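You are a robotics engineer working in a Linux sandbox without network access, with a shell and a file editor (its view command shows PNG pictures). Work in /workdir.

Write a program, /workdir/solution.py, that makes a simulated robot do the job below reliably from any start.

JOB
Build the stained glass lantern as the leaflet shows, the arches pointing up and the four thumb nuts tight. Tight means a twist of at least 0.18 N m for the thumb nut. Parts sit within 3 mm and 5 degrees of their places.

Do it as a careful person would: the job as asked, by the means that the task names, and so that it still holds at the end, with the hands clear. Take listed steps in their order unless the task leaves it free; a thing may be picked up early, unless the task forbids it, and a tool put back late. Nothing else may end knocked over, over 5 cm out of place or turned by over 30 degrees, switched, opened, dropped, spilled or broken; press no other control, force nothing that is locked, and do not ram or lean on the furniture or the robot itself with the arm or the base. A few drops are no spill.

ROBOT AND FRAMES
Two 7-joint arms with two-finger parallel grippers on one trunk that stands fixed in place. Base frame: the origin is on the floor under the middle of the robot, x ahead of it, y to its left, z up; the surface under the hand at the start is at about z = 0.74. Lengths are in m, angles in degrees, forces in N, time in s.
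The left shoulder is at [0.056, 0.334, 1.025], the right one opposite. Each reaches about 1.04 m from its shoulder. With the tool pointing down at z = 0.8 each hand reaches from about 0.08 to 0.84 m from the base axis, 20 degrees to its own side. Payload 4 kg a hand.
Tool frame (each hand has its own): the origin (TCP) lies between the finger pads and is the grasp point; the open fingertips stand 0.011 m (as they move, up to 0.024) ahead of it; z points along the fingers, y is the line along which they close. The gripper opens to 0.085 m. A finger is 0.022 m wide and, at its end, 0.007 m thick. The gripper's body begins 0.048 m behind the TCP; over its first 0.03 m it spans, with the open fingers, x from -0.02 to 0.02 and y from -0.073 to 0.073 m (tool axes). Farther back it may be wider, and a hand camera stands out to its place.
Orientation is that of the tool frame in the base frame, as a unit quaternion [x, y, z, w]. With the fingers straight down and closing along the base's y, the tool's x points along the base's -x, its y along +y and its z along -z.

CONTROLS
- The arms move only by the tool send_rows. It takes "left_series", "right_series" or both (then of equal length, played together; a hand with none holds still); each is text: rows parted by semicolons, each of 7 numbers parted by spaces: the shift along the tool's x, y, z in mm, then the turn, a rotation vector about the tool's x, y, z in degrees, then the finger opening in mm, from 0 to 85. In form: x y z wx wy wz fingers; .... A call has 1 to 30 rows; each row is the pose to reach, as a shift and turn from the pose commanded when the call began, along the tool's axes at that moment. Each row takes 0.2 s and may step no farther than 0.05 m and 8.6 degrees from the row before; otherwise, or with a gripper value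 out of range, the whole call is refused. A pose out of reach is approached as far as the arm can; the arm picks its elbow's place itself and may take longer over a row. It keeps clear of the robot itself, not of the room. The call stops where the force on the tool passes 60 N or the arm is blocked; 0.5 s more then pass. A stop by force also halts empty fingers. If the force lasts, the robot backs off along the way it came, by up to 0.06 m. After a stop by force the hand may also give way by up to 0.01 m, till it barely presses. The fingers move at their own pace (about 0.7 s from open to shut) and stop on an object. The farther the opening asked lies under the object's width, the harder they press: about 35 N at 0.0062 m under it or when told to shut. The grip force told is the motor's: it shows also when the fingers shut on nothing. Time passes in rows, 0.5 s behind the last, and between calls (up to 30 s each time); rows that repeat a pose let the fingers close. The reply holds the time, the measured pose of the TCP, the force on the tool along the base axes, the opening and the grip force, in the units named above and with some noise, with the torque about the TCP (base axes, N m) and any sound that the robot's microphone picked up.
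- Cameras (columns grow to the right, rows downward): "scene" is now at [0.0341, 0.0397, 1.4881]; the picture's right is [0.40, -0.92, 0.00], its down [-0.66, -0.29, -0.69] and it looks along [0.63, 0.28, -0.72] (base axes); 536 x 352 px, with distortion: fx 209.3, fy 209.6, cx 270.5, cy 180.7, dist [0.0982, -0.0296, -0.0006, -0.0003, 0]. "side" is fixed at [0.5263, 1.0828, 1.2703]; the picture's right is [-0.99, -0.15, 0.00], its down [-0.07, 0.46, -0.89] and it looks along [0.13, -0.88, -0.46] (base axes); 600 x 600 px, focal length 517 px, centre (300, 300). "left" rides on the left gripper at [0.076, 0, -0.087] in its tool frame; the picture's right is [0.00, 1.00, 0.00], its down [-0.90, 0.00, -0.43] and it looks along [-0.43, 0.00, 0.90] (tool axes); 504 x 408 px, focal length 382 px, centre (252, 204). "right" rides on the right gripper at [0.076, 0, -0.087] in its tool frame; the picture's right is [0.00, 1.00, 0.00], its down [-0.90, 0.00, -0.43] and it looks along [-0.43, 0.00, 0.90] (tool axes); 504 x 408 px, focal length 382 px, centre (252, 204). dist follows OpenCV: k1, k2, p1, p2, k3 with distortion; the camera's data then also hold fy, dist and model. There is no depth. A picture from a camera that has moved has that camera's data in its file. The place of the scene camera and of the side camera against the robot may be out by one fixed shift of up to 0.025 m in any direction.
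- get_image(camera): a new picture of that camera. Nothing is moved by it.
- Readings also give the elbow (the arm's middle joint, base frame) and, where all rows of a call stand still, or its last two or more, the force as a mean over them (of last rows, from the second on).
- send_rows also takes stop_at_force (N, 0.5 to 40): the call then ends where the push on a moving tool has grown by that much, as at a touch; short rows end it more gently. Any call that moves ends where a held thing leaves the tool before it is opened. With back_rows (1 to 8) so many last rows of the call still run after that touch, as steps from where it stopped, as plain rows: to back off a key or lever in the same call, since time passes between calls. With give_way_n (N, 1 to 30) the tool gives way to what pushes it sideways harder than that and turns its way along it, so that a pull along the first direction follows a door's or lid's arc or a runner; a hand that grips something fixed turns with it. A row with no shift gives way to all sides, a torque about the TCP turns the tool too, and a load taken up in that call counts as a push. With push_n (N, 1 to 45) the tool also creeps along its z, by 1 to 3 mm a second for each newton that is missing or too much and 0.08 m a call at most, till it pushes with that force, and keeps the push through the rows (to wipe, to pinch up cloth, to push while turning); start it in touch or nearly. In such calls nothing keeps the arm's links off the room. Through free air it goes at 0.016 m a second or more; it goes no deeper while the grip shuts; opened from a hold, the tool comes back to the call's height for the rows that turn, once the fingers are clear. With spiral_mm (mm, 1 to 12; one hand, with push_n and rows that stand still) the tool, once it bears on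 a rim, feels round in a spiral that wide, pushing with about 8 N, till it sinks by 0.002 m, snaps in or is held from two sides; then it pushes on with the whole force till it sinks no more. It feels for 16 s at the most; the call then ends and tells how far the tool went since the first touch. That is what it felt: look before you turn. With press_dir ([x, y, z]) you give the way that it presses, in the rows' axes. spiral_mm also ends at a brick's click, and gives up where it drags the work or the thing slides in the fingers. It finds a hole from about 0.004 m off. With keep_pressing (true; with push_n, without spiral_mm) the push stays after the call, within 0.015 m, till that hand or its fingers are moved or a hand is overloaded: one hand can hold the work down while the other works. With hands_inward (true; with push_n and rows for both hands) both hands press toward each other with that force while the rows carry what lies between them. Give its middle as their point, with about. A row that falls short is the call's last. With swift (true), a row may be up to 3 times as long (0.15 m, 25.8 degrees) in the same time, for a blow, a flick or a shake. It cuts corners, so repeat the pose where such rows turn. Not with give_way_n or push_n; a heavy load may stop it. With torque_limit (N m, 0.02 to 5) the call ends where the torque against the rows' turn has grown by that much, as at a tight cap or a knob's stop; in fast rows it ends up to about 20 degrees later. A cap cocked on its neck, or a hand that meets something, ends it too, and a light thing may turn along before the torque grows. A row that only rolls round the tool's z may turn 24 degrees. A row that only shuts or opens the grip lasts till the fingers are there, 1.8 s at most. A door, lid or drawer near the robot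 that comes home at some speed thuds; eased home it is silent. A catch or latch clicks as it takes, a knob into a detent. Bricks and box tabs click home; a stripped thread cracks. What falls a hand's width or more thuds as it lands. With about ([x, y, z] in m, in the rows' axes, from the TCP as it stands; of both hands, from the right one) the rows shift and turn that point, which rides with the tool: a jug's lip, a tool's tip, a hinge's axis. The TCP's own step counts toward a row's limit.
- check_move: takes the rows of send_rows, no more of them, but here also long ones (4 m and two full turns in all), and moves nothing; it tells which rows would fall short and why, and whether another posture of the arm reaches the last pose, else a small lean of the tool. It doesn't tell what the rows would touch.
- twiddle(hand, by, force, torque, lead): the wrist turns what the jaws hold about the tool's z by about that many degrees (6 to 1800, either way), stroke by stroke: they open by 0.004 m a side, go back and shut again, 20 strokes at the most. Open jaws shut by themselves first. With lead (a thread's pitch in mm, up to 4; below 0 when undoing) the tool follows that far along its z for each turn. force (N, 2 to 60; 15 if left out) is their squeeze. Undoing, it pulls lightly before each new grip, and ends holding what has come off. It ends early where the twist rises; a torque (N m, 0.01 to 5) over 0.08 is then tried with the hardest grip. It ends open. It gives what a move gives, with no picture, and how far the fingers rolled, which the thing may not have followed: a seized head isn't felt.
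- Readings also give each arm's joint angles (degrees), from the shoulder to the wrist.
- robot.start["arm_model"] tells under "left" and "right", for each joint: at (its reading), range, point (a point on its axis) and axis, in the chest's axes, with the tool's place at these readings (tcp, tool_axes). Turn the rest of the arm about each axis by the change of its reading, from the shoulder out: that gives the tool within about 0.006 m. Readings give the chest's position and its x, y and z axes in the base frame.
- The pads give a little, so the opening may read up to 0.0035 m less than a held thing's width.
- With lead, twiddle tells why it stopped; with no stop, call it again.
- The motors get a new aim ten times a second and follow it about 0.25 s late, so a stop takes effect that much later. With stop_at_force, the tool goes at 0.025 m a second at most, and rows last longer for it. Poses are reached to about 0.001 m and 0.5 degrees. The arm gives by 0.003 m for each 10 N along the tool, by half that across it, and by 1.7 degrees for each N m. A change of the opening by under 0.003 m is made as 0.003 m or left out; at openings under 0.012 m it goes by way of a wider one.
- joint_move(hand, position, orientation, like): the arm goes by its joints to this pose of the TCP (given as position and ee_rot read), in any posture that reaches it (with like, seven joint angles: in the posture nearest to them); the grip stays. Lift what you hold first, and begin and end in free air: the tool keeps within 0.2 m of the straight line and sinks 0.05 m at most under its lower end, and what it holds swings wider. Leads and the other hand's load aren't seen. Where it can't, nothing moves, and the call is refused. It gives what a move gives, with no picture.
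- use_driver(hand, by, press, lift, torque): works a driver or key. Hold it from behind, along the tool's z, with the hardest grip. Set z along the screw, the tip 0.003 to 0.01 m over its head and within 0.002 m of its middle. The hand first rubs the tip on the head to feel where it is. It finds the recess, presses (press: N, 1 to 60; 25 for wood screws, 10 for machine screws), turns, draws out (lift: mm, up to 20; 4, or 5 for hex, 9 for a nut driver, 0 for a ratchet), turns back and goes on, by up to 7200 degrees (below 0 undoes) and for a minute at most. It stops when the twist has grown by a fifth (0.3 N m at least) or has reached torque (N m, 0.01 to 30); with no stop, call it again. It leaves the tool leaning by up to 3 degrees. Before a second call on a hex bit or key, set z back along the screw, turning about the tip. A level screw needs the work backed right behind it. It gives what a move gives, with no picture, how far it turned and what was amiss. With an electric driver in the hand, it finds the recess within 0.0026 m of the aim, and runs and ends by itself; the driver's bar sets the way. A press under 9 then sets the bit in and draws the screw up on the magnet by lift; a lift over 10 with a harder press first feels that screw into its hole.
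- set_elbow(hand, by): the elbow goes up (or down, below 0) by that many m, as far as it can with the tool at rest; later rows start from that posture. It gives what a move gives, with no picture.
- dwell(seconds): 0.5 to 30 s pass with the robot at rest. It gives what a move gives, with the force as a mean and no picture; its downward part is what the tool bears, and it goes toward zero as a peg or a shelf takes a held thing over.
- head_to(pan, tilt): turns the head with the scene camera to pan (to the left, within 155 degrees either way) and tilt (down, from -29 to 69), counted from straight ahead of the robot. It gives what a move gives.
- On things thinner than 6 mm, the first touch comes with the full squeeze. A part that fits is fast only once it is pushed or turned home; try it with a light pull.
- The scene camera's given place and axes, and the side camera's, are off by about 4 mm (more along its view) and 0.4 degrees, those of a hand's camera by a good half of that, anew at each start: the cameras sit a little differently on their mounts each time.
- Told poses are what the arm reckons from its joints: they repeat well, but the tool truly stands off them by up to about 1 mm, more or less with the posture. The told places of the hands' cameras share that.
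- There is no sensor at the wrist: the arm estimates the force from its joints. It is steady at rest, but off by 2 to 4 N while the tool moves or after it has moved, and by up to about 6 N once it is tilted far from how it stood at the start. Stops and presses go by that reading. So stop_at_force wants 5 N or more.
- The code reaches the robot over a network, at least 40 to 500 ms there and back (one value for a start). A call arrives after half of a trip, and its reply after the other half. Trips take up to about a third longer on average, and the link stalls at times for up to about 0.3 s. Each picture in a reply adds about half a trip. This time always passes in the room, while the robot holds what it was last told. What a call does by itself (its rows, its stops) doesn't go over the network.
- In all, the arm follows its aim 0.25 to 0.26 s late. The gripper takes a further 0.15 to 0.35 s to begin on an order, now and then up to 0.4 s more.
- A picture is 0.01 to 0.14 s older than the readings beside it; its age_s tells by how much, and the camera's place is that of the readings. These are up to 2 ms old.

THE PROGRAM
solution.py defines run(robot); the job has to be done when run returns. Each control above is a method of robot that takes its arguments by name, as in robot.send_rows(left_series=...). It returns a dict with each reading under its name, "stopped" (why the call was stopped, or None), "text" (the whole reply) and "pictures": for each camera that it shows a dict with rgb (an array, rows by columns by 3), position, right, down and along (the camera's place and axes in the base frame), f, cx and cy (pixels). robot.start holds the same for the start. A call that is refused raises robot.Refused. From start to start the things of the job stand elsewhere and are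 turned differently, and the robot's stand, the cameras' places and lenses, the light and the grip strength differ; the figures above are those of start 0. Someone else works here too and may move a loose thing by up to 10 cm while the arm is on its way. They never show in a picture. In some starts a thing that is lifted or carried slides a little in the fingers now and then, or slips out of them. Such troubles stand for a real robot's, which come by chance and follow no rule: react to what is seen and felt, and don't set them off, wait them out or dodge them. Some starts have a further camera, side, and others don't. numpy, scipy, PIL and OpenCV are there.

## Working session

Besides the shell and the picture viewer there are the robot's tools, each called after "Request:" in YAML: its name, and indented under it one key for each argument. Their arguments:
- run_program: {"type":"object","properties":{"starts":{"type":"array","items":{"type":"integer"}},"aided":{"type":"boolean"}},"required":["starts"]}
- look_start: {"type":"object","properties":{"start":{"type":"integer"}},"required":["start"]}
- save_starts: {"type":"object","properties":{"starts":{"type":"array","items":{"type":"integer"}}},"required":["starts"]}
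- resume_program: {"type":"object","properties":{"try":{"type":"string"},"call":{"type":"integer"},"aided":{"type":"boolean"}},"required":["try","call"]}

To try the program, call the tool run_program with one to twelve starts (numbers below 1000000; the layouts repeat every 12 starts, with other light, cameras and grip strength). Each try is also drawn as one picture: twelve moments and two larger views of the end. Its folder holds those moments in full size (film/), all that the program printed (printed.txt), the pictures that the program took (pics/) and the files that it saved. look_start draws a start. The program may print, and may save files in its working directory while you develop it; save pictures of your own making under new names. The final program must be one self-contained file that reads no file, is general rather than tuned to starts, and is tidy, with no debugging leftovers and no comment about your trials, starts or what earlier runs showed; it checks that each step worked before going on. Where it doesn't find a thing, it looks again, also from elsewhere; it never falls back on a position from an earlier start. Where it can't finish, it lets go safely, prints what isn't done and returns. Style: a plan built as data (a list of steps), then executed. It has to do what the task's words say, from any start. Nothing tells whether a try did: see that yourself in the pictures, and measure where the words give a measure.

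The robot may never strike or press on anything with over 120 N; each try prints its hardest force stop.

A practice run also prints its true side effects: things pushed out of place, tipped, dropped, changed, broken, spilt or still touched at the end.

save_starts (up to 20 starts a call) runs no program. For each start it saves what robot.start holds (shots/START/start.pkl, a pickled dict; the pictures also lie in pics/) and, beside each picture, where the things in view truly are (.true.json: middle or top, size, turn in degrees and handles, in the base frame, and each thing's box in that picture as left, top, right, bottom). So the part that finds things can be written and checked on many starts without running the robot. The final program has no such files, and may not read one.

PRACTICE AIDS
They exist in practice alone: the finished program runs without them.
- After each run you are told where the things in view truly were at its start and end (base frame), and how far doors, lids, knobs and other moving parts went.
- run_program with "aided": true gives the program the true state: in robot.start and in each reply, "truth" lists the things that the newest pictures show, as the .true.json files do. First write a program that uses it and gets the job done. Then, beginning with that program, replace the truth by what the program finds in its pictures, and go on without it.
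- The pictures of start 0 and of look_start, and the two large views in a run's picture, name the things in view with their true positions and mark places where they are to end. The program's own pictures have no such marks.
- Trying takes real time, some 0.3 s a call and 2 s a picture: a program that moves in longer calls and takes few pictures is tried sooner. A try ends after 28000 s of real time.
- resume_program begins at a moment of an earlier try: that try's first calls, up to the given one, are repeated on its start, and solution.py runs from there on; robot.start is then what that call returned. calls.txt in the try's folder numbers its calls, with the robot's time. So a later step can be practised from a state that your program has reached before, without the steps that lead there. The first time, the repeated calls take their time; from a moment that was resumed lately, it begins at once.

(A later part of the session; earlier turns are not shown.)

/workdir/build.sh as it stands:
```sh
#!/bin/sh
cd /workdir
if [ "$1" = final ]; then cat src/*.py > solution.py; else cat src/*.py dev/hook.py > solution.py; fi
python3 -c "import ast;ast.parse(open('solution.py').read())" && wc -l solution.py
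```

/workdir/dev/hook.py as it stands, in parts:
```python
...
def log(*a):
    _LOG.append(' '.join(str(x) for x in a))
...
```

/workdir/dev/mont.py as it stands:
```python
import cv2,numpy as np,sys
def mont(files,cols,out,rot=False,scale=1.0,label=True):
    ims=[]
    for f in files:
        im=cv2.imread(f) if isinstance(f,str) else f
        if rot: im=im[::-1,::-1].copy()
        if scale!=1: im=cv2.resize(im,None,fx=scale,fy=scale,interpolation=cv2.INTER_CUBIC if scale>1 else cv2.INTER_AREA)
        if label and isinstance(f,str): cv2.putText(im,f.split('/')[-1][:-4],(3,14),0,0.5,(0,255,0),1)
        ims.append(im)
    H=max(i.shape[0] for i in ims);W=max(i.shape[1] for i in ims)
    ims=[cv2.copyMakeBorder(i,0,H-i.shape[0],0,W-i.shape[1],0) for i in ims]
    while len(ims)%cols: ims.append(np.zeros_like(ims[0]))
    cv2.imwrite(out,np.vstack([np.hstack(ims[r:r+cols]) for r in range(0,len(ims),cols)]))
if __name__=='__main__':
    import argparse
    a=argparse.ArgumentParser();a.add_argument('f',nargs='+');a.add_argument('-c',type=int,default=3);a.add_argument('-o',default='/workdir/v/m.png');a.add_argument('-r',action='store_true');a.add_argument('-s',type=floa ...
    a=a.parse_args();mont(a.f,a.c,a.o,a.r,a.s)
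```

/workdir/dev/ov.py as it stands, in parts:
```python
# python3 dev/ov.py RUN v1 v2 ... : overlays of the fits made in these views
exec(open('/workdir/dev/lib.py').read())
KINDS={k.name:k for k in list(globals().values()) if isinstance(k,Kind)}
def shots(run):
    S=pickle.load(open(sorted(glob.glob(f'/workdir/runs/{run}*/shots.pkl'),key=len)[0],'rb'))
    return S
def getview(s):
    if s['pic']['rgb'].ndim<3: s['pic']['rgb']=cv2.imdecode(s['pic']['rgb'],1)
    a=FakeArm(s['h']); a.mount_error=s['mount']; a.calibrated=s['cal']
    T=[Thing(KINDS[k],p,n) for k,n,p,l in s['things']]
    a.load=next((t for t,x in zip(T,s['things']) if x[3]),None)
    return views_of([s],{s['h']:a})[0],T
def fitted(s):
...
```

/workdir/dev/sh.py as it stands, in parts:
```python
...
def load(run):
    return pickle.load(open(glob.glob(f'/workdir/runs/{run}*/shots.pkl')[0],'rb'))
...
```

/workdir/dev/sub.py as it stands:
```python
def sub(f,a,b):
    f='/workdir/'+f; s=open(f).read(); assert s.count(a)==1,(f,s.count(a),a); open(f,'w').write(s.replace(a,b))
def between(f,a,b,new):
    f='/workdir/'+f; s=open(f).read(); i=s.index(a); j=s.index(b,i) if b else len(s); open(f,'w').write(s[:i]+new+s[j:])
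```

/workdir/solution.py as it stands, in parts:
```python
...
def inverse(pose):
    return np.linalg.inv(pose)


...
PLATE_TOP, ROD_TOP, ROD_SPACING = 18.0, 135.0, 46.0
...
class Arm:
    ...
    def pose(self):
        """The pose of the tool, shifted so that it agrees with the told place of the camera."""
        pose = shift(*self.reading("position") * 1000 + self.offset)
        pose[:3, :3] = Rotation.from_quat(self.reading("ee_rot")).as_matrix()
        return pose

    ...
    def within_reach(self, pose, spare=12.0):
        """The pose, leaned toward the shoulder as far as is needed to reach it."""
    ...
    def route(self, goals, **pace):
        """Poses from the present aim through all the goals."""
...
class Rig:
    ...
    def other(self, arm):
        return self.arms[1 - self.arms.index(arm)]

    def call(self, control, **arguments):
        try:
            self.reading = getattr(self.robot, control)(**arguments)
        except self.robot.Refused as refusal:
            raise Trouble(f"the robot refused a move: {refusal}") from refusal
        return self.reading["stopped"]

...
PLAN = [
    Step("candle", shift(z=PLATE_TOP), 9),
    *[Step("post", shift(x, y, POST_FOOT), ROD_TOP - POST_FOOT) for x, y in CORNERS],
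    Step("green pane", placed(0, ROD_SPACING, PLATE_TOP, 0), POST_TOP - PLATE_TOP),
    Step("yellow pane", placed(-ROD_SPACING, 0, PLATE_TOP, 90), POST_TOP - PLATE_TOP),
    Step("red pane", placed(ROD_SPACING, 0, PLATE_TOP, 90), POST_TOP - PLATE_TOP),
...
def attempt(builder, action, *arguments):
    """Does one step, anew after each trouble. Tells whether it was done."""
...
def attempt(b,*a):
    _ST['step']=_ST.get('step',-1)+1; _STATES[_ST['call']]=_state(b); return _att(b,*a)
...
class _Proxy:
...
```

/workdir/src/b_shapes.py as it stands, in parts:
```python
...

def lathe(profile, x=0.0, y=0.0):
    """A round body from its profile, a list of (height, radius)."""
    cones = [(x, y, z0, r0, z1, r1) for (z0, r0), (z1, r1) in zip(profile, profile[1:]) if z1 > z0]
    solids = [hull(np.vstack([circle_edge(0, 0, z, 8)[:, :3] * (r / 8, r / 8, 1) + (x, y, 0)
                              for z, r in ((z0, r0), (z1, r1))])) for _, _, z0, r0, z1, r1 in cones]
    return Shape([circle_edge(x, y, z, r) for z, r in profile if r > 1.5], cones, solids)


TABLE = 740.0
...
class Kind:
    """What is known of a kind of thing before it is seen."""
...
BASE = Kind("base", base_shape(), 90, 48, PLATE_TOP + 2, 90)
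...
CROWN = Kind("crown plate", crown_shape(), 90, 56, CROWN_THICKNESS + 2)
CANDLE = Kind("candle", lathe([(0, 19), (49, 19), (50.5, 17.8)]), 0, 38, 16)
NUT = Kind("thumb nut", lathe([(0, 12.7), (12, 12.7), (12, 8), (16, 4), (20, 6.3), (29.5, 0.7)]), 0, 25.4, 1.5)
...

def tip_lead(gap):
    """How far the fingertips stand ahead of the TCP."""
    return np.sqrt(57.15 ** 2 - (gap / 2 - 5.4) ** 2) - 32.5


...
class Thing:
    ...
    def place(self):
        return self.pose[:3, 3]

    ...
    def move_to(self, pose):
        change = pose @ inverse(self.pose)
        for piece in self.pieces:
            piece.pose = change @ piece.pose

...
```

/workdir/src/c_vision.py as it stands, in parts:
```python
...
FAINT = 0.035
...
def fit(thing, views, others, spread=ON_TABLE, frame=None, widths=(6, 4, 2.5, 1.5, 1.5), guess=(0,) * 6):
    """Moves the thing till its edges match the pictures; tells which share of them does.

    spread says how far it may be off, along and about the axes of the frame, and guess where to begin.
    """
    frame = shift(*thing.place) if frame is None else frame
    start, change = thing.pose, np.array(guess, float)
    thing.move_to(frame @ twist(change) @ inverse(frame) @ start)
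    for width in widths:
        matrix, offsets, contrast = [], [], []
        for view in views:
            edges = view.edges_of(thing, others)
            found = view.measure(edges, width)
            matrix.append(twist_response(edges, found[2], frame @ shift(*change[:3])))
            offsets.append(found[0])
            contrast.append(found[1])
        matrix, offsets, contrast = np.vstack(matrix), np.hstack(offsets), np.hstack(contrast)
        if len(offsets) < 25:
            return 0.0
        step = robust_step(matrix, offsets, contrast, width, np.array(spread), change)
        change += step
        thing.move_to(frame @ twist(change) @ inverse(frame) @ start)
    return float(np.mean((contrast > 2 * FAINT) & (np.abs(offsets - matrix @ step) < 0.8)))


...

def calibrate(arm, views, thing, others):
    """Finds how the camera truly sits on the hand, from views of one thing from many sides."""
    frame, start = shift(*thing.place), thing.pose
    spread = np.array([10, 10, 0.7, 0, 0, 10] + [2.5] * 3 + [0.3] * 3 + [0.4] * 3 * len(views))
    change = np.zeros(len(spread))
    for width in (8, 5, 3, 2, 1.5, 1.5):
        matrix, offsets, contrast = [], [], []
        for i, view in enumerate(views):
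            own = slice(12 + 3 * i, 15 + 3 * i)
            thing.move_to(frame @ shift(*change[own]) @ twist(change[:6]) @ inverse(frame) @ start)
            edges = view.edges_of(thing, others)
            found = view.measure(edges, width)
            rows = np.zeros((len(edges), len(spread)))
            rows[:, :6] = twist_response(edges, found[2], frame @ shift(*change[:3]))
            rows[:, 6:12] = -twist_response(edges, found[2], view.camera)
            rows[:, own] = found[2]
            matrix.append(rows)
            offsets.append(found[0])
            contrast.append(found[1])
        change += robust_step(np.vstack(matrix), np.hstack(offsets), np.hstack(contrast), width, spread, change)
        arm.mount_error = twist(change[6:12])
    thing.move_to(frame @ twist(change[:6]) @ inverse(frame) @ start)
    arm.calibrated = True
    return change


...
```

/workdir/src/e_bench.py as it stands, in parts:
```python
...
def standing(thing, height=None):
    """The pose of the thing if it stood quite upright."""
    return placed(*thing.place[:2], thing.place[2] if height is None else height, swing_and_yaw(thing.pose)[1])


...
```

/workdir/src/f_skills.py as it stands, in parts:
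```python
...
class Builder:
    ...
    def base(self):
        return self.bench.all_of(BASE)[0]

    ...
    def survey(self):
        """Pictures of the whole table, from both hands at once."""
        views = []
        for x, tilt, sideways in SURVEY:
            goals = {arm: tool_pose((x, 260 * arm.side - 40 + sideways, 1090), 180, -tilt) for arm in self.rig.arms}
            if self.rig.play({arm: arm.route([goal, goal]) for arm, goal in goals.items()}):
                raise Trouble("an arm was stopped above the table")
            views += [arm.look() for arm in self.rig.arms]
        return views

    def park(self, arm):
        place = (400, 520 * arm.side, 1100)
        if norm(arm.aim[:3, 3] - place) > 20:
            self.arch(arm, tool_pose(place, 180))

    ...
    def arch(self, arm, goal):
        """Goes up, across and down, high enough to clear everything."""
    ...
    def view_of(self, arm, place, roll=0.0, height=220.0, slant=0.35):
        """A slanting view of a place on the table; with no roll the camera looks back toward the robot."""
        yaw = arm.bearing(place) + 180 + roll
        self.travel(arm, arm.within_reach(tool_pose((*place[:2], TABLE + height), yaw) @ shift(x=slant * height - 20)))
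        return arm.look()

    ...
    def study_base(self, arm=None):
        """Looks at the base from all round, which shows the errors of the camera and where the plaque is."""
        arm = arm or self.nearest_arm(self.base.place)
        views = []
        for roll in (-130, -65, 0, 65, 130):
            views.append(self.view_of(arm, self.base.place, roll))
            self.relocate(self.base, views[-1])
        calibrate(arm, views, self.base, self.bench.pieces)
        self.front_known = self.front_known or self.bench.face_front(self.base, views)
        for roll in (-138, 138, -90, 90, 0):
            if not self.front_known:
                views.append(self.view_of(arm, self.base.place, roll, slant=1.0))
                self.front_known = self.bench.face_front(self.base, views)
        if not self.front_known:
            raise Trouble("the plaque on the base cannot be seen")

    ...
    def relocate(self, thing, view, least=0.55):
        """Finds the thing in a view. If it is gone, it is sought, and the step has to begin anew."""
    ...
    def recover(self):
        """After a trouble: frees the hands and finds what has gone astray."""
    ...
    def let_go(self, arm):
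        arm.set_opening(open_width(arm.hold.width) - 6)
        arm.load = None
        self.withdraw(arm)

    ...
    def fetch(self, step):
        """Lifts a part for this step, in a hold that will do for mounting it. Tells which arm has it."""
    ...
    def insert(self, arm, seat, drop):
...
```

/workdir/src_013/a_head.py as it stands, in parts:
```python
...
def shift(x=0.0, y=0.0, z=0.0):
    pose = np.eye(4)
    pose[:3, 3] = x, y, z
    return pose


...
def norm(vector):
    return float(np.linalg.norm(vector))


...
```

View /workdir/start0/pics/000_scene.png

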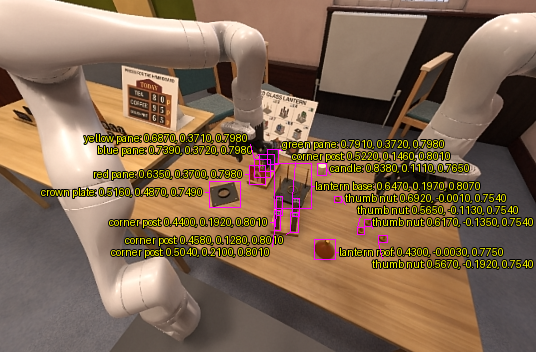

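```bash
cd /workdir && cp -r src src_014 && cat > /tmp/e1.py <<'EOF'
import sys; sys.path.insert(0,'/workdir/dev')
from sub import *
between('src/b_shapes.py','def lathe(','    cones = [','''def lathe(profile, x=0.0, y=0.0, smooth=()):
    """A round body from its profile, a list of (height, radius); at the smooth heights it shows no edge."""
''')
sub('src/b_shapes.py','for z, r in profile if r > 1.5]','for z, r in profile if r > 1.5 and z not in smooth]')
between('src/b_shapes.py','CANDLE = Kind','\n\ndef tip_lead','''CANDLE = Kind("candle", lathe([(0, 19), (47.8, 19.1)]), 0, 38, 16)
NUT = Kind("thumb nut", lathe([(0, 12.55), (12, 12.55), (12, 7.9), (16, 4), (20, 6.2), (29.5, 0.7)]), 0, 25.4, 1.5)
ROOF = Kind("roof", lathe([(0, 24.4), (8, 24.4), (8, 36.1), (10.35, 36.1), (48, 4.5), (52, 4.5), (54.8, 9.25),
                           (66, 9.25), (70.85, 5.1)], smooth=(66,)), 0, 18, 46)
''')
sub('src/c_vision.py','''    return float(np.mean((contrast > 2 * FAINT) & (np.abs(offsets - matrix @ step) < 0.8)))''',
'''    tolerance = np.maximum(0.8, 0.3 * np.linalg.norm(matrix[:, :3], axis=1))
    return float(np.mean((contrast > 2 * FAINT) & (np.abs(offsets - matrix @ step) < tolerance)))''')
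between('src/c_vision.py','def calibrate','    for width in (8, 5','''def calibrate(arm, views, sightings, thing, others):
    """Finds how the camera truly sits on the hand, from where one thing seems to be in views from many sides."""
    frame, start = shift(*thing.place), thing.pose
    spread = np.array([10, 10, 0.7, 0, 0, 10] + [2.5] * 3 + [0.3] * 3 + [0.4] * 3 * len(views))
    change = np.hstack([np.zeros(12), *(np.array(sightings) - thing.place)])
''')
sub('src/c_vision.py','for width in (8, 5, 3, 2, 1.5, 1.5):\n        matrix, offsets, contrast = [], [], []\n        for i, view','for width in (5, 3, 3, 2, 1.5, 1.5):\n        matrix, offsets, contrast = [], [], []\n        for i, view')
EOF
python3 /tmp/e1.py && cat > dev/t_cal.py <<'EOF'
exec(open('/workdir/dev/ov.py').read().split("if __name__")[0])
import re
for n in range(48,60):
    run=f'014_start{n}'; S=shots(run); L=open(f'/workdir/runs/{run}/log.txt').read().split('\n')
    for i,l in enumerate(L):
        if l.startswith('   calib'):
            ids=[int(re.match(r'   fit v(\d+)',x)[1]) for x in L[i-5:i] if x.startswith('   fit v')]
            V=[];P=[]
            for j in ids:
                v,T,out=fitted(S[j]); base=[t for t in T if t.kind is BASE][0]; V.append(v); P.append(base.place.copy()); P[-1][2]=TABLE
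            for v in V: v.arm=V[0].arm
            base.move_to(standing(base,TABLE))
            c=calibrate(V[0].arm,V,P,base,T)
            print(n,'old',l[8:],'\n   new',c[6:12],np.abs(c[12:]).reshape(-1,3).max(0),[round(fit(base,[v],T,(0,)*6,widths=(1.5,)),2) for v in V])
EOF
python3 dev/t_cal.py
```

```text
48 old  [-0.51 -0.41 -0.05 -0.23  0.01  0.02] per view [0.14 0.12 0.23] 
   new [-0.51 -0.4  -0.06 -0.23  0.01  0.02] [0.14 0.12 0.23] [0.89, 0.89, 0.94, 0.94, 0.95]
49 old  [ 1.68  0.24  4.1  -0.04 -0.18 -0.15] per view [0.53 0.48 0.44] 
   new [ 1.74  0.25  4.1  -0.04 -0.19 -0.15] [0.53 0.48 0.44] [0.64, 0.8, 0.78, 0.9, 0.74]
49 old  [-2.56  1.32 -2.87 -0.07  0.16  0.11] per view [0.14 0.21 0.32] 
   new [-2.31  1.23 -1.8  -0.05  0.1   0.12] [0.1  0.11 0.06] [0.75, 0.81, 0.78, 0.81, 0.63]
50 old  [ 1.2  -0.05 -2.14 -0.41  0.18  0.05] per view [0.19 0.07 0.12] 
   new [ 1.2  -0.05 -2.14 -0.41  0.18  0.05] [0.18 0.07 0.12] [0.91, 0.91, 0.97, 0.92, 0.97]
51 old  [-0.92 -3.02  0.67 -0.17 -0.02  0.03] per view [0.17 0.21 0.07] 
   new [-0.93 -3.02  0.68 -0.17 -0.02  0.03] [0.17 0.22 0.08] [0.82, 0.75, 0.81, 0.8, 0.82]
52 old  [-1.47 -1.69 -2.76 -0.31  0.03  0.07] per view [0.07 0.06 0.16] 
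   new [-1.49 -1.69 -2.74 -0.31  0.03  0.07] [0.06 0.06 0.16] [0.88, 0.87, 0.79, 0.86, 0.87]
53 old  [ 1.52 -1.51 -2.09 -0.05  0.07  0.32] per view [1.16 2.4  0.46] 
   new [ 1.9  -2.12 -2.1  -0.03  0.17 -0.01] [0.12 0.18 0.25] [0.9, 0.9, 0.93, 0.9, 0.93]
54 old  [-1.07 -0.87 -6.6  -0.36 -0.01  0.02] per view [0.44 0.32 0.51] 
   new [-1.08 -0.87 -6.58 -0.36 -0.01  0.02] [0.43 0.32 0.51] [0.74, 0.8, 0.89, 0.87, 0.77]
54 old  [-1.23  0.01 -0.   -0.   -0.12 -0.14] per view [0.95 2.29 0.36] 
   new [-1.68  0.38  0.75  0.01 -0.18 -0.08] [0.15 0.08 0.08] [0.89, 0.83, 1.0, 0.96, 0.96]
55 old  [-1.06 -1.79 -2.57 -0.08 -0.08  0.  ] per view [0.13 0.14 0.07] 
   new [-1.06 -1.8  -2.56 -0.08 -0.08  0.  ] [0.13 0.14 0.07] [0.88, 0.9, 0.9, 0.85, 0.86]
56 old  [-0.47 -2.04 -1.   -0.04 -0.13 -0.05] per view [0.14 0.09 0.11] 
   new [-0.48 -2.05 -0.99 -0.04 -0.13 -0.04] [0.14 0.09 0.12] [0.89, 0.91, 0.91, 0.82, 0.86]
56 old  [ 1.35 -1.62 -3.75  0.02  0.1   0.01] per view [0.15 0.16 0.07] 
   new [ 1.39 -1.62 -3.74  0.01  0.09  0.01] [0.15 0.15 0.06] [0.83, 0.86, 0.79, 0.83, 0.81]
57 old  [-0.47  0.36 -0.2  -0.18  0.01  0.02] per view [0.07 0.09 0.18] 
   new [-0.49  0.37 -0.2  -0.18  0.01  0.02] [0.07 0.09 0.18] [0.91, 0.93, 0.9, 0.89, 0.9]
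57 old  [-1.63 -2.2  -1.1  -0.05 -0.03 -0.12] per view [0.15 0.05 0.16] 
   new [-1.65 -2.18 -1.11 -0.05 -0.02 -0.12] [0.15 0.05 0.15] [0.92, 0.92, 0.89, 0.89, 0.9]
58 old  [ 0.73  1.79 -1.87 -0.06  0.21  0.07] per view [0.11 0.24 0.1 ] 
   new [ 0.7   1.79 -1.87 -0.06  0.21  0.07] [0.11 0.24 0.1 ] [0.87, 0.88, 0.91, 0.9, 0.91]
58 old  [ 1.23 -0.38 -1.87 -0.05 -0.14 -0.11] per view [0.16 0.17 0.16] 
   new [ 1.23 -0.3  -2.03 -0.05 -0.14 -0.11] [0.17 0.17 0.15] [0.9, 0.88, 0.93, 0.91, 0.86]
59 old  [ 2.13 -1.78 -3.06 -0.18 -0.06 -0.11] per view [0.19 0.22 0.11] 
   new [ 2.12 -1.76 -3.06 -0.17 -0.05 -0.1 ] [0.2  0.22 0.11] [0.9, 0.85, 0.88, 0.87, 0.92]
59 old  [-1.   -1.92 -0.3   0.03  0.06 -0.05] per view [0.18 0.2  0.14] 
   new [-1.1  -1.3  -0.19  0.09  0.06 -0.21] [0.09 0.06 0.1 ] [0.97, 0.84, 0.99, 0.92, 0.77]
```

```bash
cd /workdir && cat > /tmp/e2.py <<'EOF'
import sys; sys.path.insert(0,'/workdir/dev')
from sub import *
sub('src/c_vision.py','[10, 10, 0.7, 0, 0, 10] + [2.5] * 3 + [0.3] * 3','[10, 10, 0.7, 0, 0, 10] + [2.5, 2.5, 4] + [0.3] * 3')
between('src/f_skills.py','        views = []\n        for roll in (-130','        self.front_known = self.front_known or','''        views, sightings = [], []
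        for roll in (-130, -65, 0, 65, 130):
            views.append(self.view_of(arm, self.base.place, roll))
            self.relocate(self.base, views[-1])
            sightings.append(self.base.place)
        calibrate(arm, views, sightings, self.base, self.bench.pieces)
''')
EOF
python3 /tmp/e2.py; cat > dev/drops.py <<'EOF'

# ======== dev: forced drops, pictures only
def _run(robot):
    b=Builder(robot); rng=np.random.default_rng(int(abs(robot.start['left_position'][0])*1e4)+7)
    for s in (Builder.take_stock,Builder.bring_base_within_reach,Builder.study_base,Builder.study_rack): attempt(b,s)
    DR=[]
    order=[1,5,10,2,6,11,0,3,7,12,14,9]
    for k in order:
        step=PLAN[k]; arm=None
        try:
            arm=b.fetch(step); thing=arm.load; seat=step.seat@arm.hold.spin
            above=max(step.drop+22,ROD_TOP+15-seat[2,3])
            goal=arm.within_reach(b.base.pose@shift(z=above)@seat@arm.grip,5)
            b.park(b.rig.other(arm))
            got=[]; go=arm.go; arm.go=lambda *g,**k:got.extend(g)
            b.arch(arm,goal); del arm.go
            poses=[arm.within_reach(p,2) for p in arm.route(got,step=40)]
            cut=int(rng.integers(1,max(2,min(len(poses)-2,14))))
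            rows=b.rig.rows(arm,poses[:cut+4]).split(';')
            rows=[r if i<cut-1 else r.rsplit(' ',1)[0]+' 85' for i,r in enumerate(rows)]
            b.rig.call('send_rows',**{arm.name+'_series':';'.join(rows)})
            arm.aim=arm.pose; arm.opening=85.0; arm.load=None
            thing.move_to(arm.pose@inverse(arm.grip)); place=thing.place[:2].copy()
            b.bench.things.remove(thing)
            V=[b.view_of(arm,place,roll,330) for roll in (-130,-65,0,65,130)]
            DR.append(dict(kind=thing.kind.name,name=thing.name,pose=thing.pose,views=[v.n for v in V],cut=cut,n=len(poses),truth=_ST.get('truth')))
            log('DROP',thing.name,cut,len(poses),thing.place,[v.n for v in V])
        except Trouble as e:
            log('skip',step.part,e)
            try:
                for a in b.rig.arms:
                    a.aim=a.pose
                    if a.load:
                        if a.load in b.bench.things: b.bench.things.remove(a.load)
                        b.let_go(a)
                b.lost=[]; b.recover()
            except Trouble as e: log('skip2',e)
    _pk.dump(DR,open('drops.pkl','wb'))
_g=_Proxy.__getattr__
def _ga(s,n):
    f=_g(s,n)
    if n!='get_image': return f
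    def g(**k):
        r=f(**k); _ST['truth']=r.get('truth'); return r
    return g
_Proxy.__getattr__=_ga
EOF
./build.sh && cat dev/drops.py >> solution.py && python3 -c "import ast;ast.parse(open('solution.py').read())"
```

```text
1462 solution.py
```

Request:
run_program:
  starts: [0,1,2,3,4,9,10,11]
  aided: true

```text
start 0: the program ran to its end; ended at 598 s after 255 calls; force stops 0; side effects: lantern yellow pane was dropped, not set down; lantern post was dropped, not set down; lantern candle was dropped, not set down; lantern post was dropped, not set down; lantern roof was dropped, not set down; lantern red pane was dropped, not set down; picture: runs/015_start0/film.png
truly, at the start (base frame, m): lantern base middle [0.647, 0.197, 0.807], turned -2.0 degrees; corner post middle [0.44, 0.192, 0.801], turned -74.0 degrees; corner post middle [0.458, 0.128, 0.801], turned -74.0 degrees; corner post middle [0.504, 0.21, 0.801], turned -74.0 degrees; corner post middle [0.522, 0.146, 0.801], turned -74.0 degrees; candle middle [0.838, 0.111, 0.765], turned -135.0 degrees; blue pane middle [0.739, 0.372, 0.798], turned -89.0 degrees; red pane middle [0.635, 0.37, 0.798], turned -89.0 degrees; green pane middle [0.791, 0.372, 0.798], turned -89.0 degrees; yellow pane middle [0.687, 0.371, 0.798], turned -89.0 degrees; crown plate middle [0.516, 0.487, 0.749], turned 42.0 degrees; lantern roof middle [0.43, -0.003, 0.775], turned 76.0 degrees; thumb nut middle [0.617, -0.135, 0.754], turned -166.0 degrees; thumb nut middle [0.692, -0.001, 0.754], turned -74.0 degrees; thumb nut middle [0.565, -0.113, 0.754], turned 105.0 degrees; thumb nut middle [0.567, -0.192, 0.754], turned -144.0 degrees
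truly, at the end (base frame, m): lantern base middle [0.647, 0.197, 0.807], turned -2.0 degrees; corner post middle [0.434, 0.19, 0.802], turned -74.0 degrees; corner post middle [0.712, 0.046, 0.75], turned 106.0 degrees; corner post middle [0.479, 0.204, 0.801], turned -74.0 degrees; corner post middle [0.52, 0.147, 0.801], turned -74.0 degrees; candle middle [0.641, 0.071, 0.759], turned 0.0 degrees; blue pane middle [0.712, 0.371, 0.798], turned -88.0 degrees; red pane middle [0.661, 0.28, 0.758], turned 94.0 degrees; green pane middle [0.768, 0.251, 0.752], turned -134.0 degrees; yellow pane middle [0.682, 0.361, 0.805], turned -88.0 degrees; crown plate middle [0.519, 0.489, 0.749], turned 40.0 degrees; lantern roof middle [0.483, -0.076, 0.762], turned -6.0 degrees; thumb nut middle [0.617, -0.135, 0.754], turned -166.0 degrees; thumb nut middle [0.692, -0.001, 0.754], turned -74.0 degrees; thumb nut middle [0.593, -0.052, 0.754], turned 106.0 degrees; thumb nut middle [0.567, -0.192, 0.754], turned -144.0 degrees

start 1: the program ran to its end; ended at 677 s after 286 calls; force stops 0; side effects: lantern roof was dropped, not set down; lantern post was dropped, not set down; lantern red pane was dropped, not set down; lantern post was dropped, not set down; lantern yellow pane was dropped, not set down; picture: runs/015_start1/film.png
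truly, at the start (base frame, m): lantern base middle [0.558, 0.102, 0.807], turned -53.0 degrees; corner post middle [0.519, -0.073, 0.801], turned -84.0 degrees; corner post middle [0.526, -0.139, 0.801], turned -84.0 degrees; corner post middle [0.585, -0.066, 0.801], turned -84.0 degrees; corner post middle [0.591, -0.132, 0.801], turned -84.0 degrees; candle middle [0.883, -0.064, 0.765], turned -90.0 degrees; blue pane middle [0.662, 0.268, 0.798], turned -91.0 degrees; red pane middle [0.558, 0.269, 0.798], turned -91.0 degrees; green pane middle [0.714, 0.267, 0.798], turned -91.0 degrees; yellow pane middle [0.61, 0.268, 0.798], turned -91.0 degrees; crown plate middle [0.586, 0.454, 0.749], turned -65.0 degrees; lantern roof middle [0.601, -0.238, 0.775], turned 71.0 degrees; thumb nut middle [0.702, -0.075, 0.754], turned -20.0 degrees; thumb nut middle [0.707, -0.248, 0.754], turned -116.0 degrees; thumb nut middle [0.698, 0.145, 0.754], turned -106.0 degrees; thumb nut middle [0.821, -0.09, 0.754], turned -29.0 degrees
truly, at the end (base frame, m): lantern base middle [0.558, 0.102, 0.807], turned -53.0 degrees; corner post middle [0.468, -0.016, 0.75], turned 172.0 degrees; corner post middle [0.522, -0.037, 0.764], turned -63.0 degrees; corner post middle [0.538, -0.007, 0.75], turned -63.0 degrees; corner post middle [0.591, -0.132, 0.801], turned -84.0 degrees; candle middle [0.877, -0.057, 0.765], turned -90.0 degrees; blue pane middle [0.661, 0.268, 0.798], turned -91.0 degrees; red pane middle [0.522, 0.468, 0.752], turned -34.0 degrees; green pane middle [0.713, 0.266, 0.798], turned -91.0 degrees; yellow pane middle [0.675, 0.152, 0.76], turned 116.0 degrees; crown plate middle [0.586, 0.454, 0.749], turned -65.0 degrees; lantern roof middle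 [0.617, 0.033, 0.762], turned 118.0 degrees; thumb nut middle [0.709, -0.071, 0.754], turned -29.0 degrees; thumb nut middle [0.461, -0.197, 0.754], turned -111.0 degrees; thumb nut middle [0.821, -0.09, 0.754], turned -29.0 degrees; pane rack middle [0.635, 0.268, 0.751], turned -91.0 degrees

start 2: the program ran to its end; ended at 643 s after 272 calls; force stops 0; side effects: lantern post was dropped, not set down; lantern nut was dropped, not set down; lantern candle was dropped, not set down; lantern yellow pane was dropped, not set down; picture: runs/015_start2/film.png
truly, at the start (base frame, m): lantern base middle [0.602, 0.212, 0.807], turned 10.0 degrees; corner post middle [0.54, 0.058, 0.801], turned -73.0 degrees; corner post middle [0.559, -0.005, 0.801], turned -73.0 degrees; corner post middle [0.603, 0.077, 0.801], turned -73.0 degrees; corner post middle [0.622, 0.014, 0.801], turned -73.0 degrees; candle middle [0.763, -0.012, 0.765], turned -76.0 degrees; blue pane middle [0.653, 0.367, 0.798], turned -91.0 degrees; red pane middle [0.55, 0.369, 0.798], turned -91.0 degrees; green pane middle [0.705, 0.366, 0.798], turned -91.0 degrees; yellow pane middle [0.601, 0.368, 0.798], turned -91.0 degrees; crown plate middle [0.611, 0.505, 0.749], turned 171.0 degrees; lantern roof middle [0.752, 0.189, 0.775], turned -179.0 degrees; thumb nut middle [0.742, 0.086, 0.754], turned 73.0 degrees; thumb nut middle [0.871, -0.04, 0.754], turned 23.0 degrees; thumb nut middle [0.488, 0.314, 0.754], turned -11.0 degrees; thumb nut middle [0.532, -0.181, 0.754], turned 180.0 degrees
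truly, at the end (base frame, m): lantern base middle [0.602, 0.212, 0.807], turned 10.0 degrees; corner post middle [0.482, 0.137, 0.75], turned 38.0 degrees; corner post middle [0.55, -0.095, 0.75], turned -130.0 degrees; corner post middle [0.55, 0.111, 0.763], turned 107.0 degrees; corner post middle [0.622, 0.014, 0.801], turned -73.0 degrees; candle middle [0.643, 0.104, 0.765], turned -25.0 degrees; blue pane middle [0.653, 0.367, 0.798], turned -91.0 degrees; red pane middle [0.499, 0.498, 0.742], turned 178.0 degrees; green pane middle [0.657, 0.319, 0.814], turned -127.0 degrees; yellow pane middle [0.506, 0.258, 0.755], turned 155.0 degrees; crown plate middle [0.614, 0.511, 0.749], turned 172.0 degrees; lantern roof middle [0.816, 0.194, 0.775], turned 169.0 degrees; thumb nut middle [0.804, 0.133, 0.754], turned 69.0 degrees; thumb nut middle [0.871, -0.04, 0.754], turned 23.0 degrees; thumb nut middle [0.48, 0.321, 0.754], turned -7.0 degrees; thumb nut middle [0.59, -0.011, 0.774], turned -166.0 degrees

start 3: the program ran to its end; ended at 458 s after 219 calls; force stops 0; side effects: lantern red pane was dropped, not set down; lantern nut was dropped, not set down; lantern yellow pane was dropped, not set down; lantern nut was dropped, not set down; picture: runs/015_start3/film.png
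truly, at the start (base frame, m): lantern base middle [0.601, 0.153, 0.807], turned -147.0 degrees; corner post middle [0.561, 0.001, 0.801], turned -104.0 degrees; corner post middle [0.545, -0.064, 0.801], turned -104.0 degrees; corner post middle [0.625, -0.015, 0.801], turned -104.0 degrees; corner post middle [0.609, -0.079, 0.801], turned -104.0 degrees; candle middle [0.914, -0.114, 0.765], turned -38.0 degrees; blue pane middle [0.703, 0.315, 0.798], turned -90.0 degrees; red pane middle [0.599, 0.315, 0.798], turned -90.0 degrees; green pane middle [0.755, 0.315, 0.798], turned -90.0 degrees; yellow pane middle [0.651, 0.315, 0.798], turned -90.0 degrees; crown plate middle [0.545, 0.504, 0.749], turned -20.0 degrees; lantern roof middle [0.805, 0.134, 0.775], turned -171.0 degrees; thumb nut middle [0.671, -0.16, 0.754], turned -98.0 degrees; thumb nut middle [0.763, -0.001, 0.754], turned 145.0 degrees; thumb nut middle [0.724, -0.21, 0.754], turned 94.0 degrees; thumb nut middle [0.596, -0.269, 0.754], turned 161.0 degrees
truly, at the end (base frame, m): lantern base middle [0.601, 0.153, 0.807], turned -147.0 degrees; corner post middle [0.561, 0.001, 0.801], turned -104.0 degrees; corner post middle [0.545, -0.064, 0.801], turned -104.0 degrees; corner post middle [0.625, -0.015, 0.801], turned -104.0 degrees; corner post middle [0.609, -0.079, 0.801], turned -104.0 degrees; candle middle [0.866, -0.133, 0.765], turned -36.0 degrees; blue pane middle [0.703, 0.315, 0.798], turned -90.0 degrees; red pane middle [0.48, 0.264, 0.742], turned -123.0 degrees; green pane middle [0.801, 0.204, 0.742], turned 126.0 degrees; yellow pane middle [0.634, 0.219, 0.801], turned -65.0 degrees; crown plate middle [0.567, 0.373, 0.764], turned -32.0 degrees; lantern roof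 middle [0.817, 0.109, 0.775], turned 175.0 degrees; thumb nut middle [0.51, 0.012, 0.749], turned 170.0 degrees; thumb nut middle [0.763, -0.001, 0.754], turned 145.0 degrees; thumb nut middle [0.724, -0.21, 0.754], turned 94.0 degrees; thumb nut middle [0.592, -0.179, 0.749], turned 171.0 degrees

start 4: the program ran to its end; ended at 654 s after 284 calls; force stops 0; side effects: lantern nut was dropped, not set down; lantern roof was dropped, not set down; lantern candle was dropped, not set down; lantern nut was dropped, not set down; lantern post was dropped, not set down; lantern green pane was dropped, not set down; picture: runs/015_start4/film.png
truly, at the start (base frame, m): lantern base middle [0.512, 0.059, 0.807], turned -77.0 degrees; corner post middle [0.636, -0.045, 0.801], turned -91.0 degrees; corner post middle [0.635, -0.111, 0.801], turned -91.0 degrees; corner post middle [0.702, -0.046, 0.801], turned -91.0 degrees; corner post middle [0.701, -0.112, 0.801], turned -91.0 degrees; candle middle [0.528, -0.124, 0.765], turned -164.0 degrees; blue pane middle [0.622, 0.251, 0.798], turned -68.0 degrees; red pane middle [0.526, 0.212, 0.798], turned -68.0 degrees; green pane middle [0.67, 0.271, 0.798], turned -68.0 degrees; yellow pane middle [0.574, 0.232, 0.798], turned -68.0 degrees; crown plate middle [0.794, 0.312, 0.749], turned -82.0 degrees; lantern roof middle [0.804, -0.034, 0.775], turned 109.0 degrees; thumb nut middle [0.493, -0.236, 0.754], turned 108.0 degrees; thumb nut middle [0.665, -0.179, 0.754], turned 149.0 degrees; thumb nut middle [0.63, 0.125, 0.754], turned -108.0 degrees; thumb nut middle [0.593, -0.29, 0.754], turned -15.0 degrees
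truly, at the end (base frame, m): lantern base middle [0.512, 0.059, 0.807], turned -77.0 degrees; corner post middle [0.555, -0.102, 0.75], turned 180.0 degrees; corner post middle [0.488, 0.019, 0.768], turned -145.0 degrees; corner post middle [0.659, -0.045, 0.77], turned -91.0 degrees; corner post middle [0.702, -0.112, 0.801], turned -91.0 degrees; candle middle [0.511, -0.058, 0.765], turned 140.0 degrees; blue pane middle [0.62, 0.251, 0.798], turned -68.0 degrees; red pane middle [0.527, 0.214, 0.798], turned -68.0 degrees; green pane middle [0.588, 0.115, 0.78], turned -107.0 degrees; yellow pane middle [0.663, 0.1, 0.742], turned -18.0 degrees; crown plate middle [0.738, 0.041, 0.751], turned -128.0 degrees; lantern roof middle [0.819, 0.089, 0.775], turned 123.0 degrees; thumb nut middle [0.483, -0.173, 0.749], turned -43.0 degrees; thumb nut middle [0.547, -0.015, 0.754], turned 138.0 degrees; thumb nut middle [0.541, 0.087, 0.773], turned -145.0 degrees; thumb nut middle [0.593, -0.29, 0.754], turned -15.0 degrees

start 9: the program ran to its end; ended at 579 s after 258 calls; force stops 0; side effects: lantern post was dropped, not set down; lantern roof was dropped, not set down; lantern candle was dropped, not set down; picture: runs/015_start9/film.png
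truly, at the start (base frame, m): lantern base middle [0.596, 0.057, 0.807], turned -89.0 degrees; corner post middle [0.441, -0.079, 0.801], turned -94.0 degrees; corner post middle [0.437, -0.145, 0.801], turned -94.0 degrees; corner post middle [0.507, -0.084, 0.801], turned -94.0 degrees; corner post middle [0.502, -0.149, 0.801], turned -94.0 degrees; candle middle [0.727, -0.162, 0.765], turned 49.0 degrees; blue pane middle [0.702, 0.219, 0.798], turned -92.0 degrees; red pane middle [0.598, 0.223, 0.798], turned -92.0 degrees; green pane middle [0.754, 0.217, 0.798], turned -92.0 degrees; yellow pane middle [0.65, 0.221, 0.798], turned -92.0 degrees; crown plate middle [0.424, 0.259, 0.749], turned -114.0 degrees; lantern roof middle [0.678, -0.287, 0.775], turned -49.0 degrees; thumb nut middle [0.81, -0.088, 0.754], turned 167.0 degrees; thumb nut middle [0.487, -0.22, 0.754], turned -119.0 degrees; thumb nut middle [0.669, -0.068, 0.754], turned 134.0 degrees; thumb nut middle [0.649, -0.13, 0.754], turned -122.0 degrees
truly, at the end (base frame, m): lantern base middle [0.596, 0.057, 0.807], turned -89.0 degrees; corner post middle [0.446, -0.035, 0.764], turned 86.0 degrees; corner post middle [0.488, 0.1, 0.75], turned -171.0 degrees; corner post middle [0.506, -0.084, 0.801], turned -94.0 degrees; corner post middle [0.502, -0.149, 0.801], turned -93.0 degrees; candle middle [0.648, -0.046, 0.765], turned 18.0 degrees; blue pane middle [0.697, 0.219, 0.798], turned -92.0 degrees; red pane middle [0.593, 0.223, 0.798], turned -92.0 degrees; green pane middle [0.725, 0.218, 0.802], turned -92.0 degrees; yellow pane middle [0.62, 0.197, 0.806], turned -95.0 degrees; crown plate middle [0.465, 0.302, 0.749], turned -116.0 degrees; lantern roof middle [0.673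, -0.144, 0.775], turned 179.0 degrees; thumb nut middle [0.81, -0.088, 0.754], turned 167.0 degrees; thumb nut middle [0.526, -0.024, 0.754], turned -121.0 degrees; thumb nut middle [0.608, -0.026, 0.754], turned 137.0 degrees; thumb nut middle [0.72, -0.19, 0.754], turned -106.0 degrees

start 10: the program ran to its end; ended at 687 s after 303 calls; force stops 0; side effects: lantern yellow pane was dropped, not set down; lantern post was dropped, not set down; lantern roof was dropped, not set down; lantern red pane was dropped, not set down; lantern green pane was dropped, not set down; lantern candle was dropped, not set down; picture: runs/015_start10/film.png
truly, at the start (base frame, m): lantern base middle [0.548, 0.075, 0.807], turned 93.0 degrees; corner post middle [0.516, -0.066, 0.801], turned -111.0 degrees; corner post middle [0.492, -0.128, 0.801], turned -111.0 degrees; corner post middle [0.577, -0.09, 0.801], turned -111.0 degrees; corner post middle [0.553, -0.152, 0.801], turned -111.0 degrees; candle middle [0.705, -0.071, 0.765], turned 178.0 degrees; blue pane middle [0.653, 0.215, 0.798], turned -90.0 degrees; red pane middle [0.549, 0.215, 0.798], turned -90.0 degrees; green pane middle [0.705, 0.215, 0.798], turned -90.0 degrees; yellow pane middle [0.601, 0.215, 0.798], turned -90.0 degrees; crown plate middle [0.546, 0.413, 0.749], turned -156.0 degrees; lantern roof middle [0.821, 0.011, 0.775], turned -64.0 degrees; thumb nut middle [0.708, -0.244, 0.754], turned -61.0 degrees; thumb nut middle [0.58, -0.292, 0.754], turned 143.0 degrees; thumb nut middle [0.882, -0.123, 0.754], turned 153.0 degrees; thumb nut middle [0.694, 0.027, 0.754], turned 66.0 degrees
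truly, at the end (base frame, m): lantern base middle [0.548, 0.075, 0.807], turned 93.0 degrees; corner post middle [0.544, -0.067, 0.77], turned -85.0 degrees; corner post middle [0.482, -0.126, 0.807], turned -111.0 degrees; corner post middle [0.656, 0.017, 0.75], turned 151.0 degrees; corner post middle [0.553, -0.152, 0.801], turned -111.0 degrees; candle middle [0.724, -0.059, 0.765], turned -169.0 degrees; blue pane middle [0.649, 0.215, 0.798], turned -90.0 degrees; red pane middle [0.55, 0.076, 0.769], turned -18.0 degrees; green pane middle [0.677, 0.215, 0.802], turned -90.0 degrees; yellow pane middle [0.459, 0.167, 0.752], turned -77.0 degrees; crown plate middle [0.545, 0.227, 0.771], turned -167.0 degrees; lantern roof middle [0.726, 0.031, 0.761], turned -59.0 degrees; thumb nut middle [0.559, 0.01, 0.773], turned -25.0 degrees; thumb nut middle [0.469, -0.234, 0.749], turned -56.0 degrees; thumb nut middle [0.882, -0.123, 0.754], turned 153.0 degrees; thumb nut middle [0.704, 0.023, 0.754], turned 67.0 degrees

start 11: the program ran to its end; ended at 655 s after 291 calls; force stops 0; side effects: lantern post was dropped, not set down; lantern red pane was dropped, not set down; lantern post was dropped, not set down; lantern yellow pane was dropped, not set down; lantern roof was dropped, not set down; lantern green pane was dropped, not set down; picture: runs/015_start11/film.png
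truly, at the start (base frame, m): lantern base middle [0.652, 0.144, 0.807], turned -75.0 degrees; corner post middle [0.564, -0.017, 0.801], turned -94.0 degrees; corner post middle [0.56, -0.082, 0.801], turned -94.0 degrees; corner post middle [0.63, -0.021, 0.801], turned -94.0 degrees; corner post middle [0.626, -0.087, 0.801], turned -94.0 degrees; candle middle [0.526, -0.164, 0.765], turned -106.0 degrees; blue pane middle [0.666, 0.325, 0.798], turned -86.0 degrees; red pane middle [0.562, 0.317, 0.798], turned -86.0 degrees; green pane middle [0.717, 0.328, 0.798], turned -86.0 degrees; yellow pane middle [0.614, 0.321, 0.798], turned -86.0 degrees; crown plate middle [0.503, 0.483, 0.749], turned -3.0 degrees; lantern roof middle [0.805, 0.019, 0.775], turned 160.0 degrees; thumb nut middle [0.905, -0.057, 0.754], turned 24.0 degrees; thumb nut middle [0.498, 0.1, 0.754], turned 31.0 degrees; thumb nut middle [0.659, -0.151, 0.754], turned 108.0 degrees; thumb nut middle [0.741, -0.148, 0.754], turned 15.0 degrees
truly, at the end (base frame, m): lantern base middle [0.652, 0.144, 0.807], turned -75.0 degrees; corner post middle [0.513, -0.013, 0.763], turned -66.0 degrees; corner post middle [0.548, -0.142, 0.75], turned 53.0 degrees; corner post middle [0.601, -0.065, 0.77], turned -18.0 degrees; corner post middle [0.626, -0.087, 0.801], turned -94.0 degrees; candle middle [0.524, -0.166, 0.765], turned -107.0 degrees; blue pane middle [0.666, 0.326, 0.798], turned -86.0 degrees; red pane middle [0.539, 0.197, 0.753], turned -45.0 degrees; green pane middle [0.702, 0.206, 0.81], turned -78.0 degrees; yellow pane middle [0.63, 0.216, 0.758], turned 14.0 degrees; crown plate middle [0.505, 0.481, 0.749], turned -3.0 degrees; lantern roof middle [0.832, 0.074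, 0.775], turned 175.0 degrees; thumb nut middle [0.905, -0.057, 0.754], turned 24.0 degrees; thumb nut middle [0.478, 0.062, 0.749], turned -72.0 degrees; thumb nut middle [0.641, -0.047, 0.774], turned 71.0 degrees; thumb nut middle [0.553, -0.082, 0.766], turned -93.0 degrees
```

```bash
cd /workdir && ls runs/015_start0 && cat > dev/dr.py <<'EOF'
exec(open('/workdir/dev/ov.py').read().split("if __name__")[0])
def drops(n,batch='015'):
    d=f'/workdir/runs/{batch}_start{n}'; S=pickle.load(open(d+'/shots.pkl','rb')); D=pickle.load(open(d+'/drops.pkl','rb')); return S,D
if __name__=='__main__':
    S,D=drops(0); print(D[0]['truth'][:2])
    for n in (0,1,2,3,4,9,10,11):
        S,D=drops(n); print(n,[(d['name'][:6],d['cut'],d['n']) for d in D])
EOF
python3 dev/dr.py; grep -h "skip\|TROUBLE\|Error" runs/015*/log.txt | sed 's/| call.*//' | sort | uniq -c | sort -rn | head -20; cat dev/sh.py | head -30
```

```text
calls.txt
drops.pkl
film
film.png
log.txt
pics
printed.txt
shots.pkl
solution.py
states.pkl
[{'name': 'lantern base', 'centre': [0.647, 0.197, 0.807], 'size': [0.134, 0.135, 0.135], 'yaw': -2.0, 'tilt': 0, 'foot_top_z': [0.74, 0.875]}, {'name': 'corner post', 'centre': [0.439, 0.192, 0.801], 'size': [0.02, 0.02, 0.11], 'yaw': -74.0, 'tilt': 0, 'foot_top_z': [0.746, 0.856]}]
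0 [('post', 3, 9), ('green ', 9, 19), ('post', 6, 10), ('yellow', 4, 33), ('candle', 5, 9), ('post', 3, 9), ('red pa', 7, 33), ('roof', 3, 12), ('crown ', 1, 12)]
1 [('post', 1, 9), ('green ', 2, 10), ('thumb ', 1, 10), ('post', 9, 14), ('yellow', 11, 24), ('thumb ', 1, 9), ('post', 6, 11), ('red pa', 4, 25), ('thumb ', 1, 13), ('roof', 6, 13)]
2 [('post', 6, 17), ('green ', 8, 17), ('thumb ', 1, 19), ('post', 1, 7), ('yellow', 13, 31), ('thumb ', 7, 14), ('candle', 4, 9), ('post', 3, 17), ('red pa', 3, 31), ('roof', 3, 8), ('crown ', 2, 15)]
3 [('green ', 12, 24), ('yellow', 6, 10), ('thumb ', 10, 13), ('red pa', 5, 10), ('thumb ', 6, 13), ('crown ', 6, 13)]
4 [('post', 2, 10), ('green ', 7, 10), ('thumb ', 6, 9), ('post', 11, 18), ('yellow', 8, 17), ('thumb ', 4, 11), ('candle', 3, 13), ('post', 2, 8), ('red pa', 4, 18), ('thumb ', 7, 10), ('roof', 6, 12), ('crown ', 10, 14)]
9 [('post', 2, 10), ('green ', 2, 9), ('thumb ', 8, 13), ('post', 11, 19), ('yellow', 6, 19), ('thumb ', 4, 8), ('candle', 6, 11), ('post', 2, 9), ('thumb ', 3, 8), ('roof', 4, 13)]
10 [('post', 4, 8), ('green ', 4, 12), ('thumb ', 1, 7), ('post', 1, 11), ('yellow', 11, 20), ('thumb ', 1, 13), ('candle', 3, 10), ('post', 4, 10), ('red pa', 12, 19), ('thumb ', 10, 15), ('roof', 9, 12), ('crown ', 8, 13)]
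11 [('post', 3, 9), ('green ', 6, 9), ('thumb ', 2, 8), ('post', 2, 9), ('yellow', 10, 20), ('thumb ', 6, 11), ('post', 3, 8), ('red pa', 12, 20), ('thumb ', 5, 12), ('roof', 4, 10), ('crown ', 3, 16)]
      4 skip thumb nut the thumb nut is not where it was
      4 !! TROUBLE in take : the thumb nut is not where it was 
      3 skip post the fingers missed the post
      3 !! TROUBLE in take : the fingers missed the post 
      2 !! TROUBLE in take : the left arm was stopped: stopped in row 6 (left hand): the force on the tool changed by as much as was asked; the commanded pose now lies on the row's line, as far along as the tool got 
      1 skip thumb nut the fingers missed the thumb nut
      1 skip roof the roof is not where it was
      1 skip red pane the red pane is not where it was
      1 skip crown plate the left arm was stopped: stopped in row 6 (left hand): the force on the tool changed by as much as was asked; the commanded pose now lies on the row's line, as far along as the tool got
      1 skip crown plate the crown plate is not where it was
      1 skip candle the right arm was stopped: stopped in row 5 (right hand): the held thing left the tool; the commanded pose is now the measured one
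      1 skip candle the left arm was stopped: stopped in row 6 (left hand): the force on the tool changed by as much as was asked; the commanded pose now lies on the row's line, as far along as the tool got
      1 skip candle the candle is not where it was
      1 !! TROUBLE in take : the roof is not where it was 
      1 !! TROUBLE in take : the red pane is not where it was 
      1 !! TROUBLE in take : the fingers missed the thumb nut 
      1 !! TROUBLE in take : the crown plate is not where it was 
      1 !! TROUBLE in take : the candle is not where it was 
      1 !! TROUBLE in carry_to : the right arm was stopped: stopped in row 5 (right hand): the held thing left the tool; the commanded pose is now the measured one 
import pickle,sys,cv2,glob,numpy as np
sys.path.insert(0,'/workdir/dev')
from mont import mont
def load(run):
    return pickle.load(open(glob.glob(f'/workdir/runs/{run}*/shots.pkl')[0],'rb'))
if __name__=='__main__':
    import argparse
    a=argparse.ArgumentParser();a.add_argument('run');a.add_argument('i',nargs='*',type=int);a.add_argument('-c',type=int,default=3);a.add_argument('-s',type=float,default=1);a.add_argument('--crop',type=int,nargs=4)
    a=a.parse_args();S=load(a.run);ims=[]
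    for i in (a.i or range(len(S))):
        im=S[i]['pic']['rgb'][:,:,::-1].copy()
        if a.crop: im=im[a.crop[1]:a.crop[3],a.crop[0]:a.crop[2]].copy()
        im=cv2.resize(im,None,fx=a.s,fy=a.s,interpolation=cv2.INTER_CUBIC)
        cv2.putText(im,'%d %s'%(i,S[i]['tag']),(3,14),0,0.5,(0,255,0),1);ims.append(im)
    mont(ims,a.c,'/workdir/v/m.png')
```

```bash
cd /workdir && python3 - <<'EOF'
exec(open('/workdir/dev/dr.py').read().split("if __name__")[0])
ims=[]
for n,k in ((0,1),(0,3),(1,4),(2,1),(3,1),(4,1),(10,8),(11,1),(9,1),(1,6),(2,7),(10,0)):
    S,D=drops(n); v,T=getview(S[D[k]['views'][2]]); im=(255*(v.rgb[:,:,::-1]/255)**.8).astype(np.uint8)[:330].copy()
    cv2.putText(im,f"{n}.{k} {D[k]['name']}",(3,14),0,0.5,(0,255,255),1); ims.append(im)
mont(ims,3,'/workdir/v/m.png')
EOF
```

```text
Traceback (most recent call last):
  File "<stdin>", line 1, in <module>
  File "<string>", line 1
    exec(open('/workdir/dev/ov.py').read().split("
                                                 ^
SyntaxError: unterminated string literal (detected at line 1)
```

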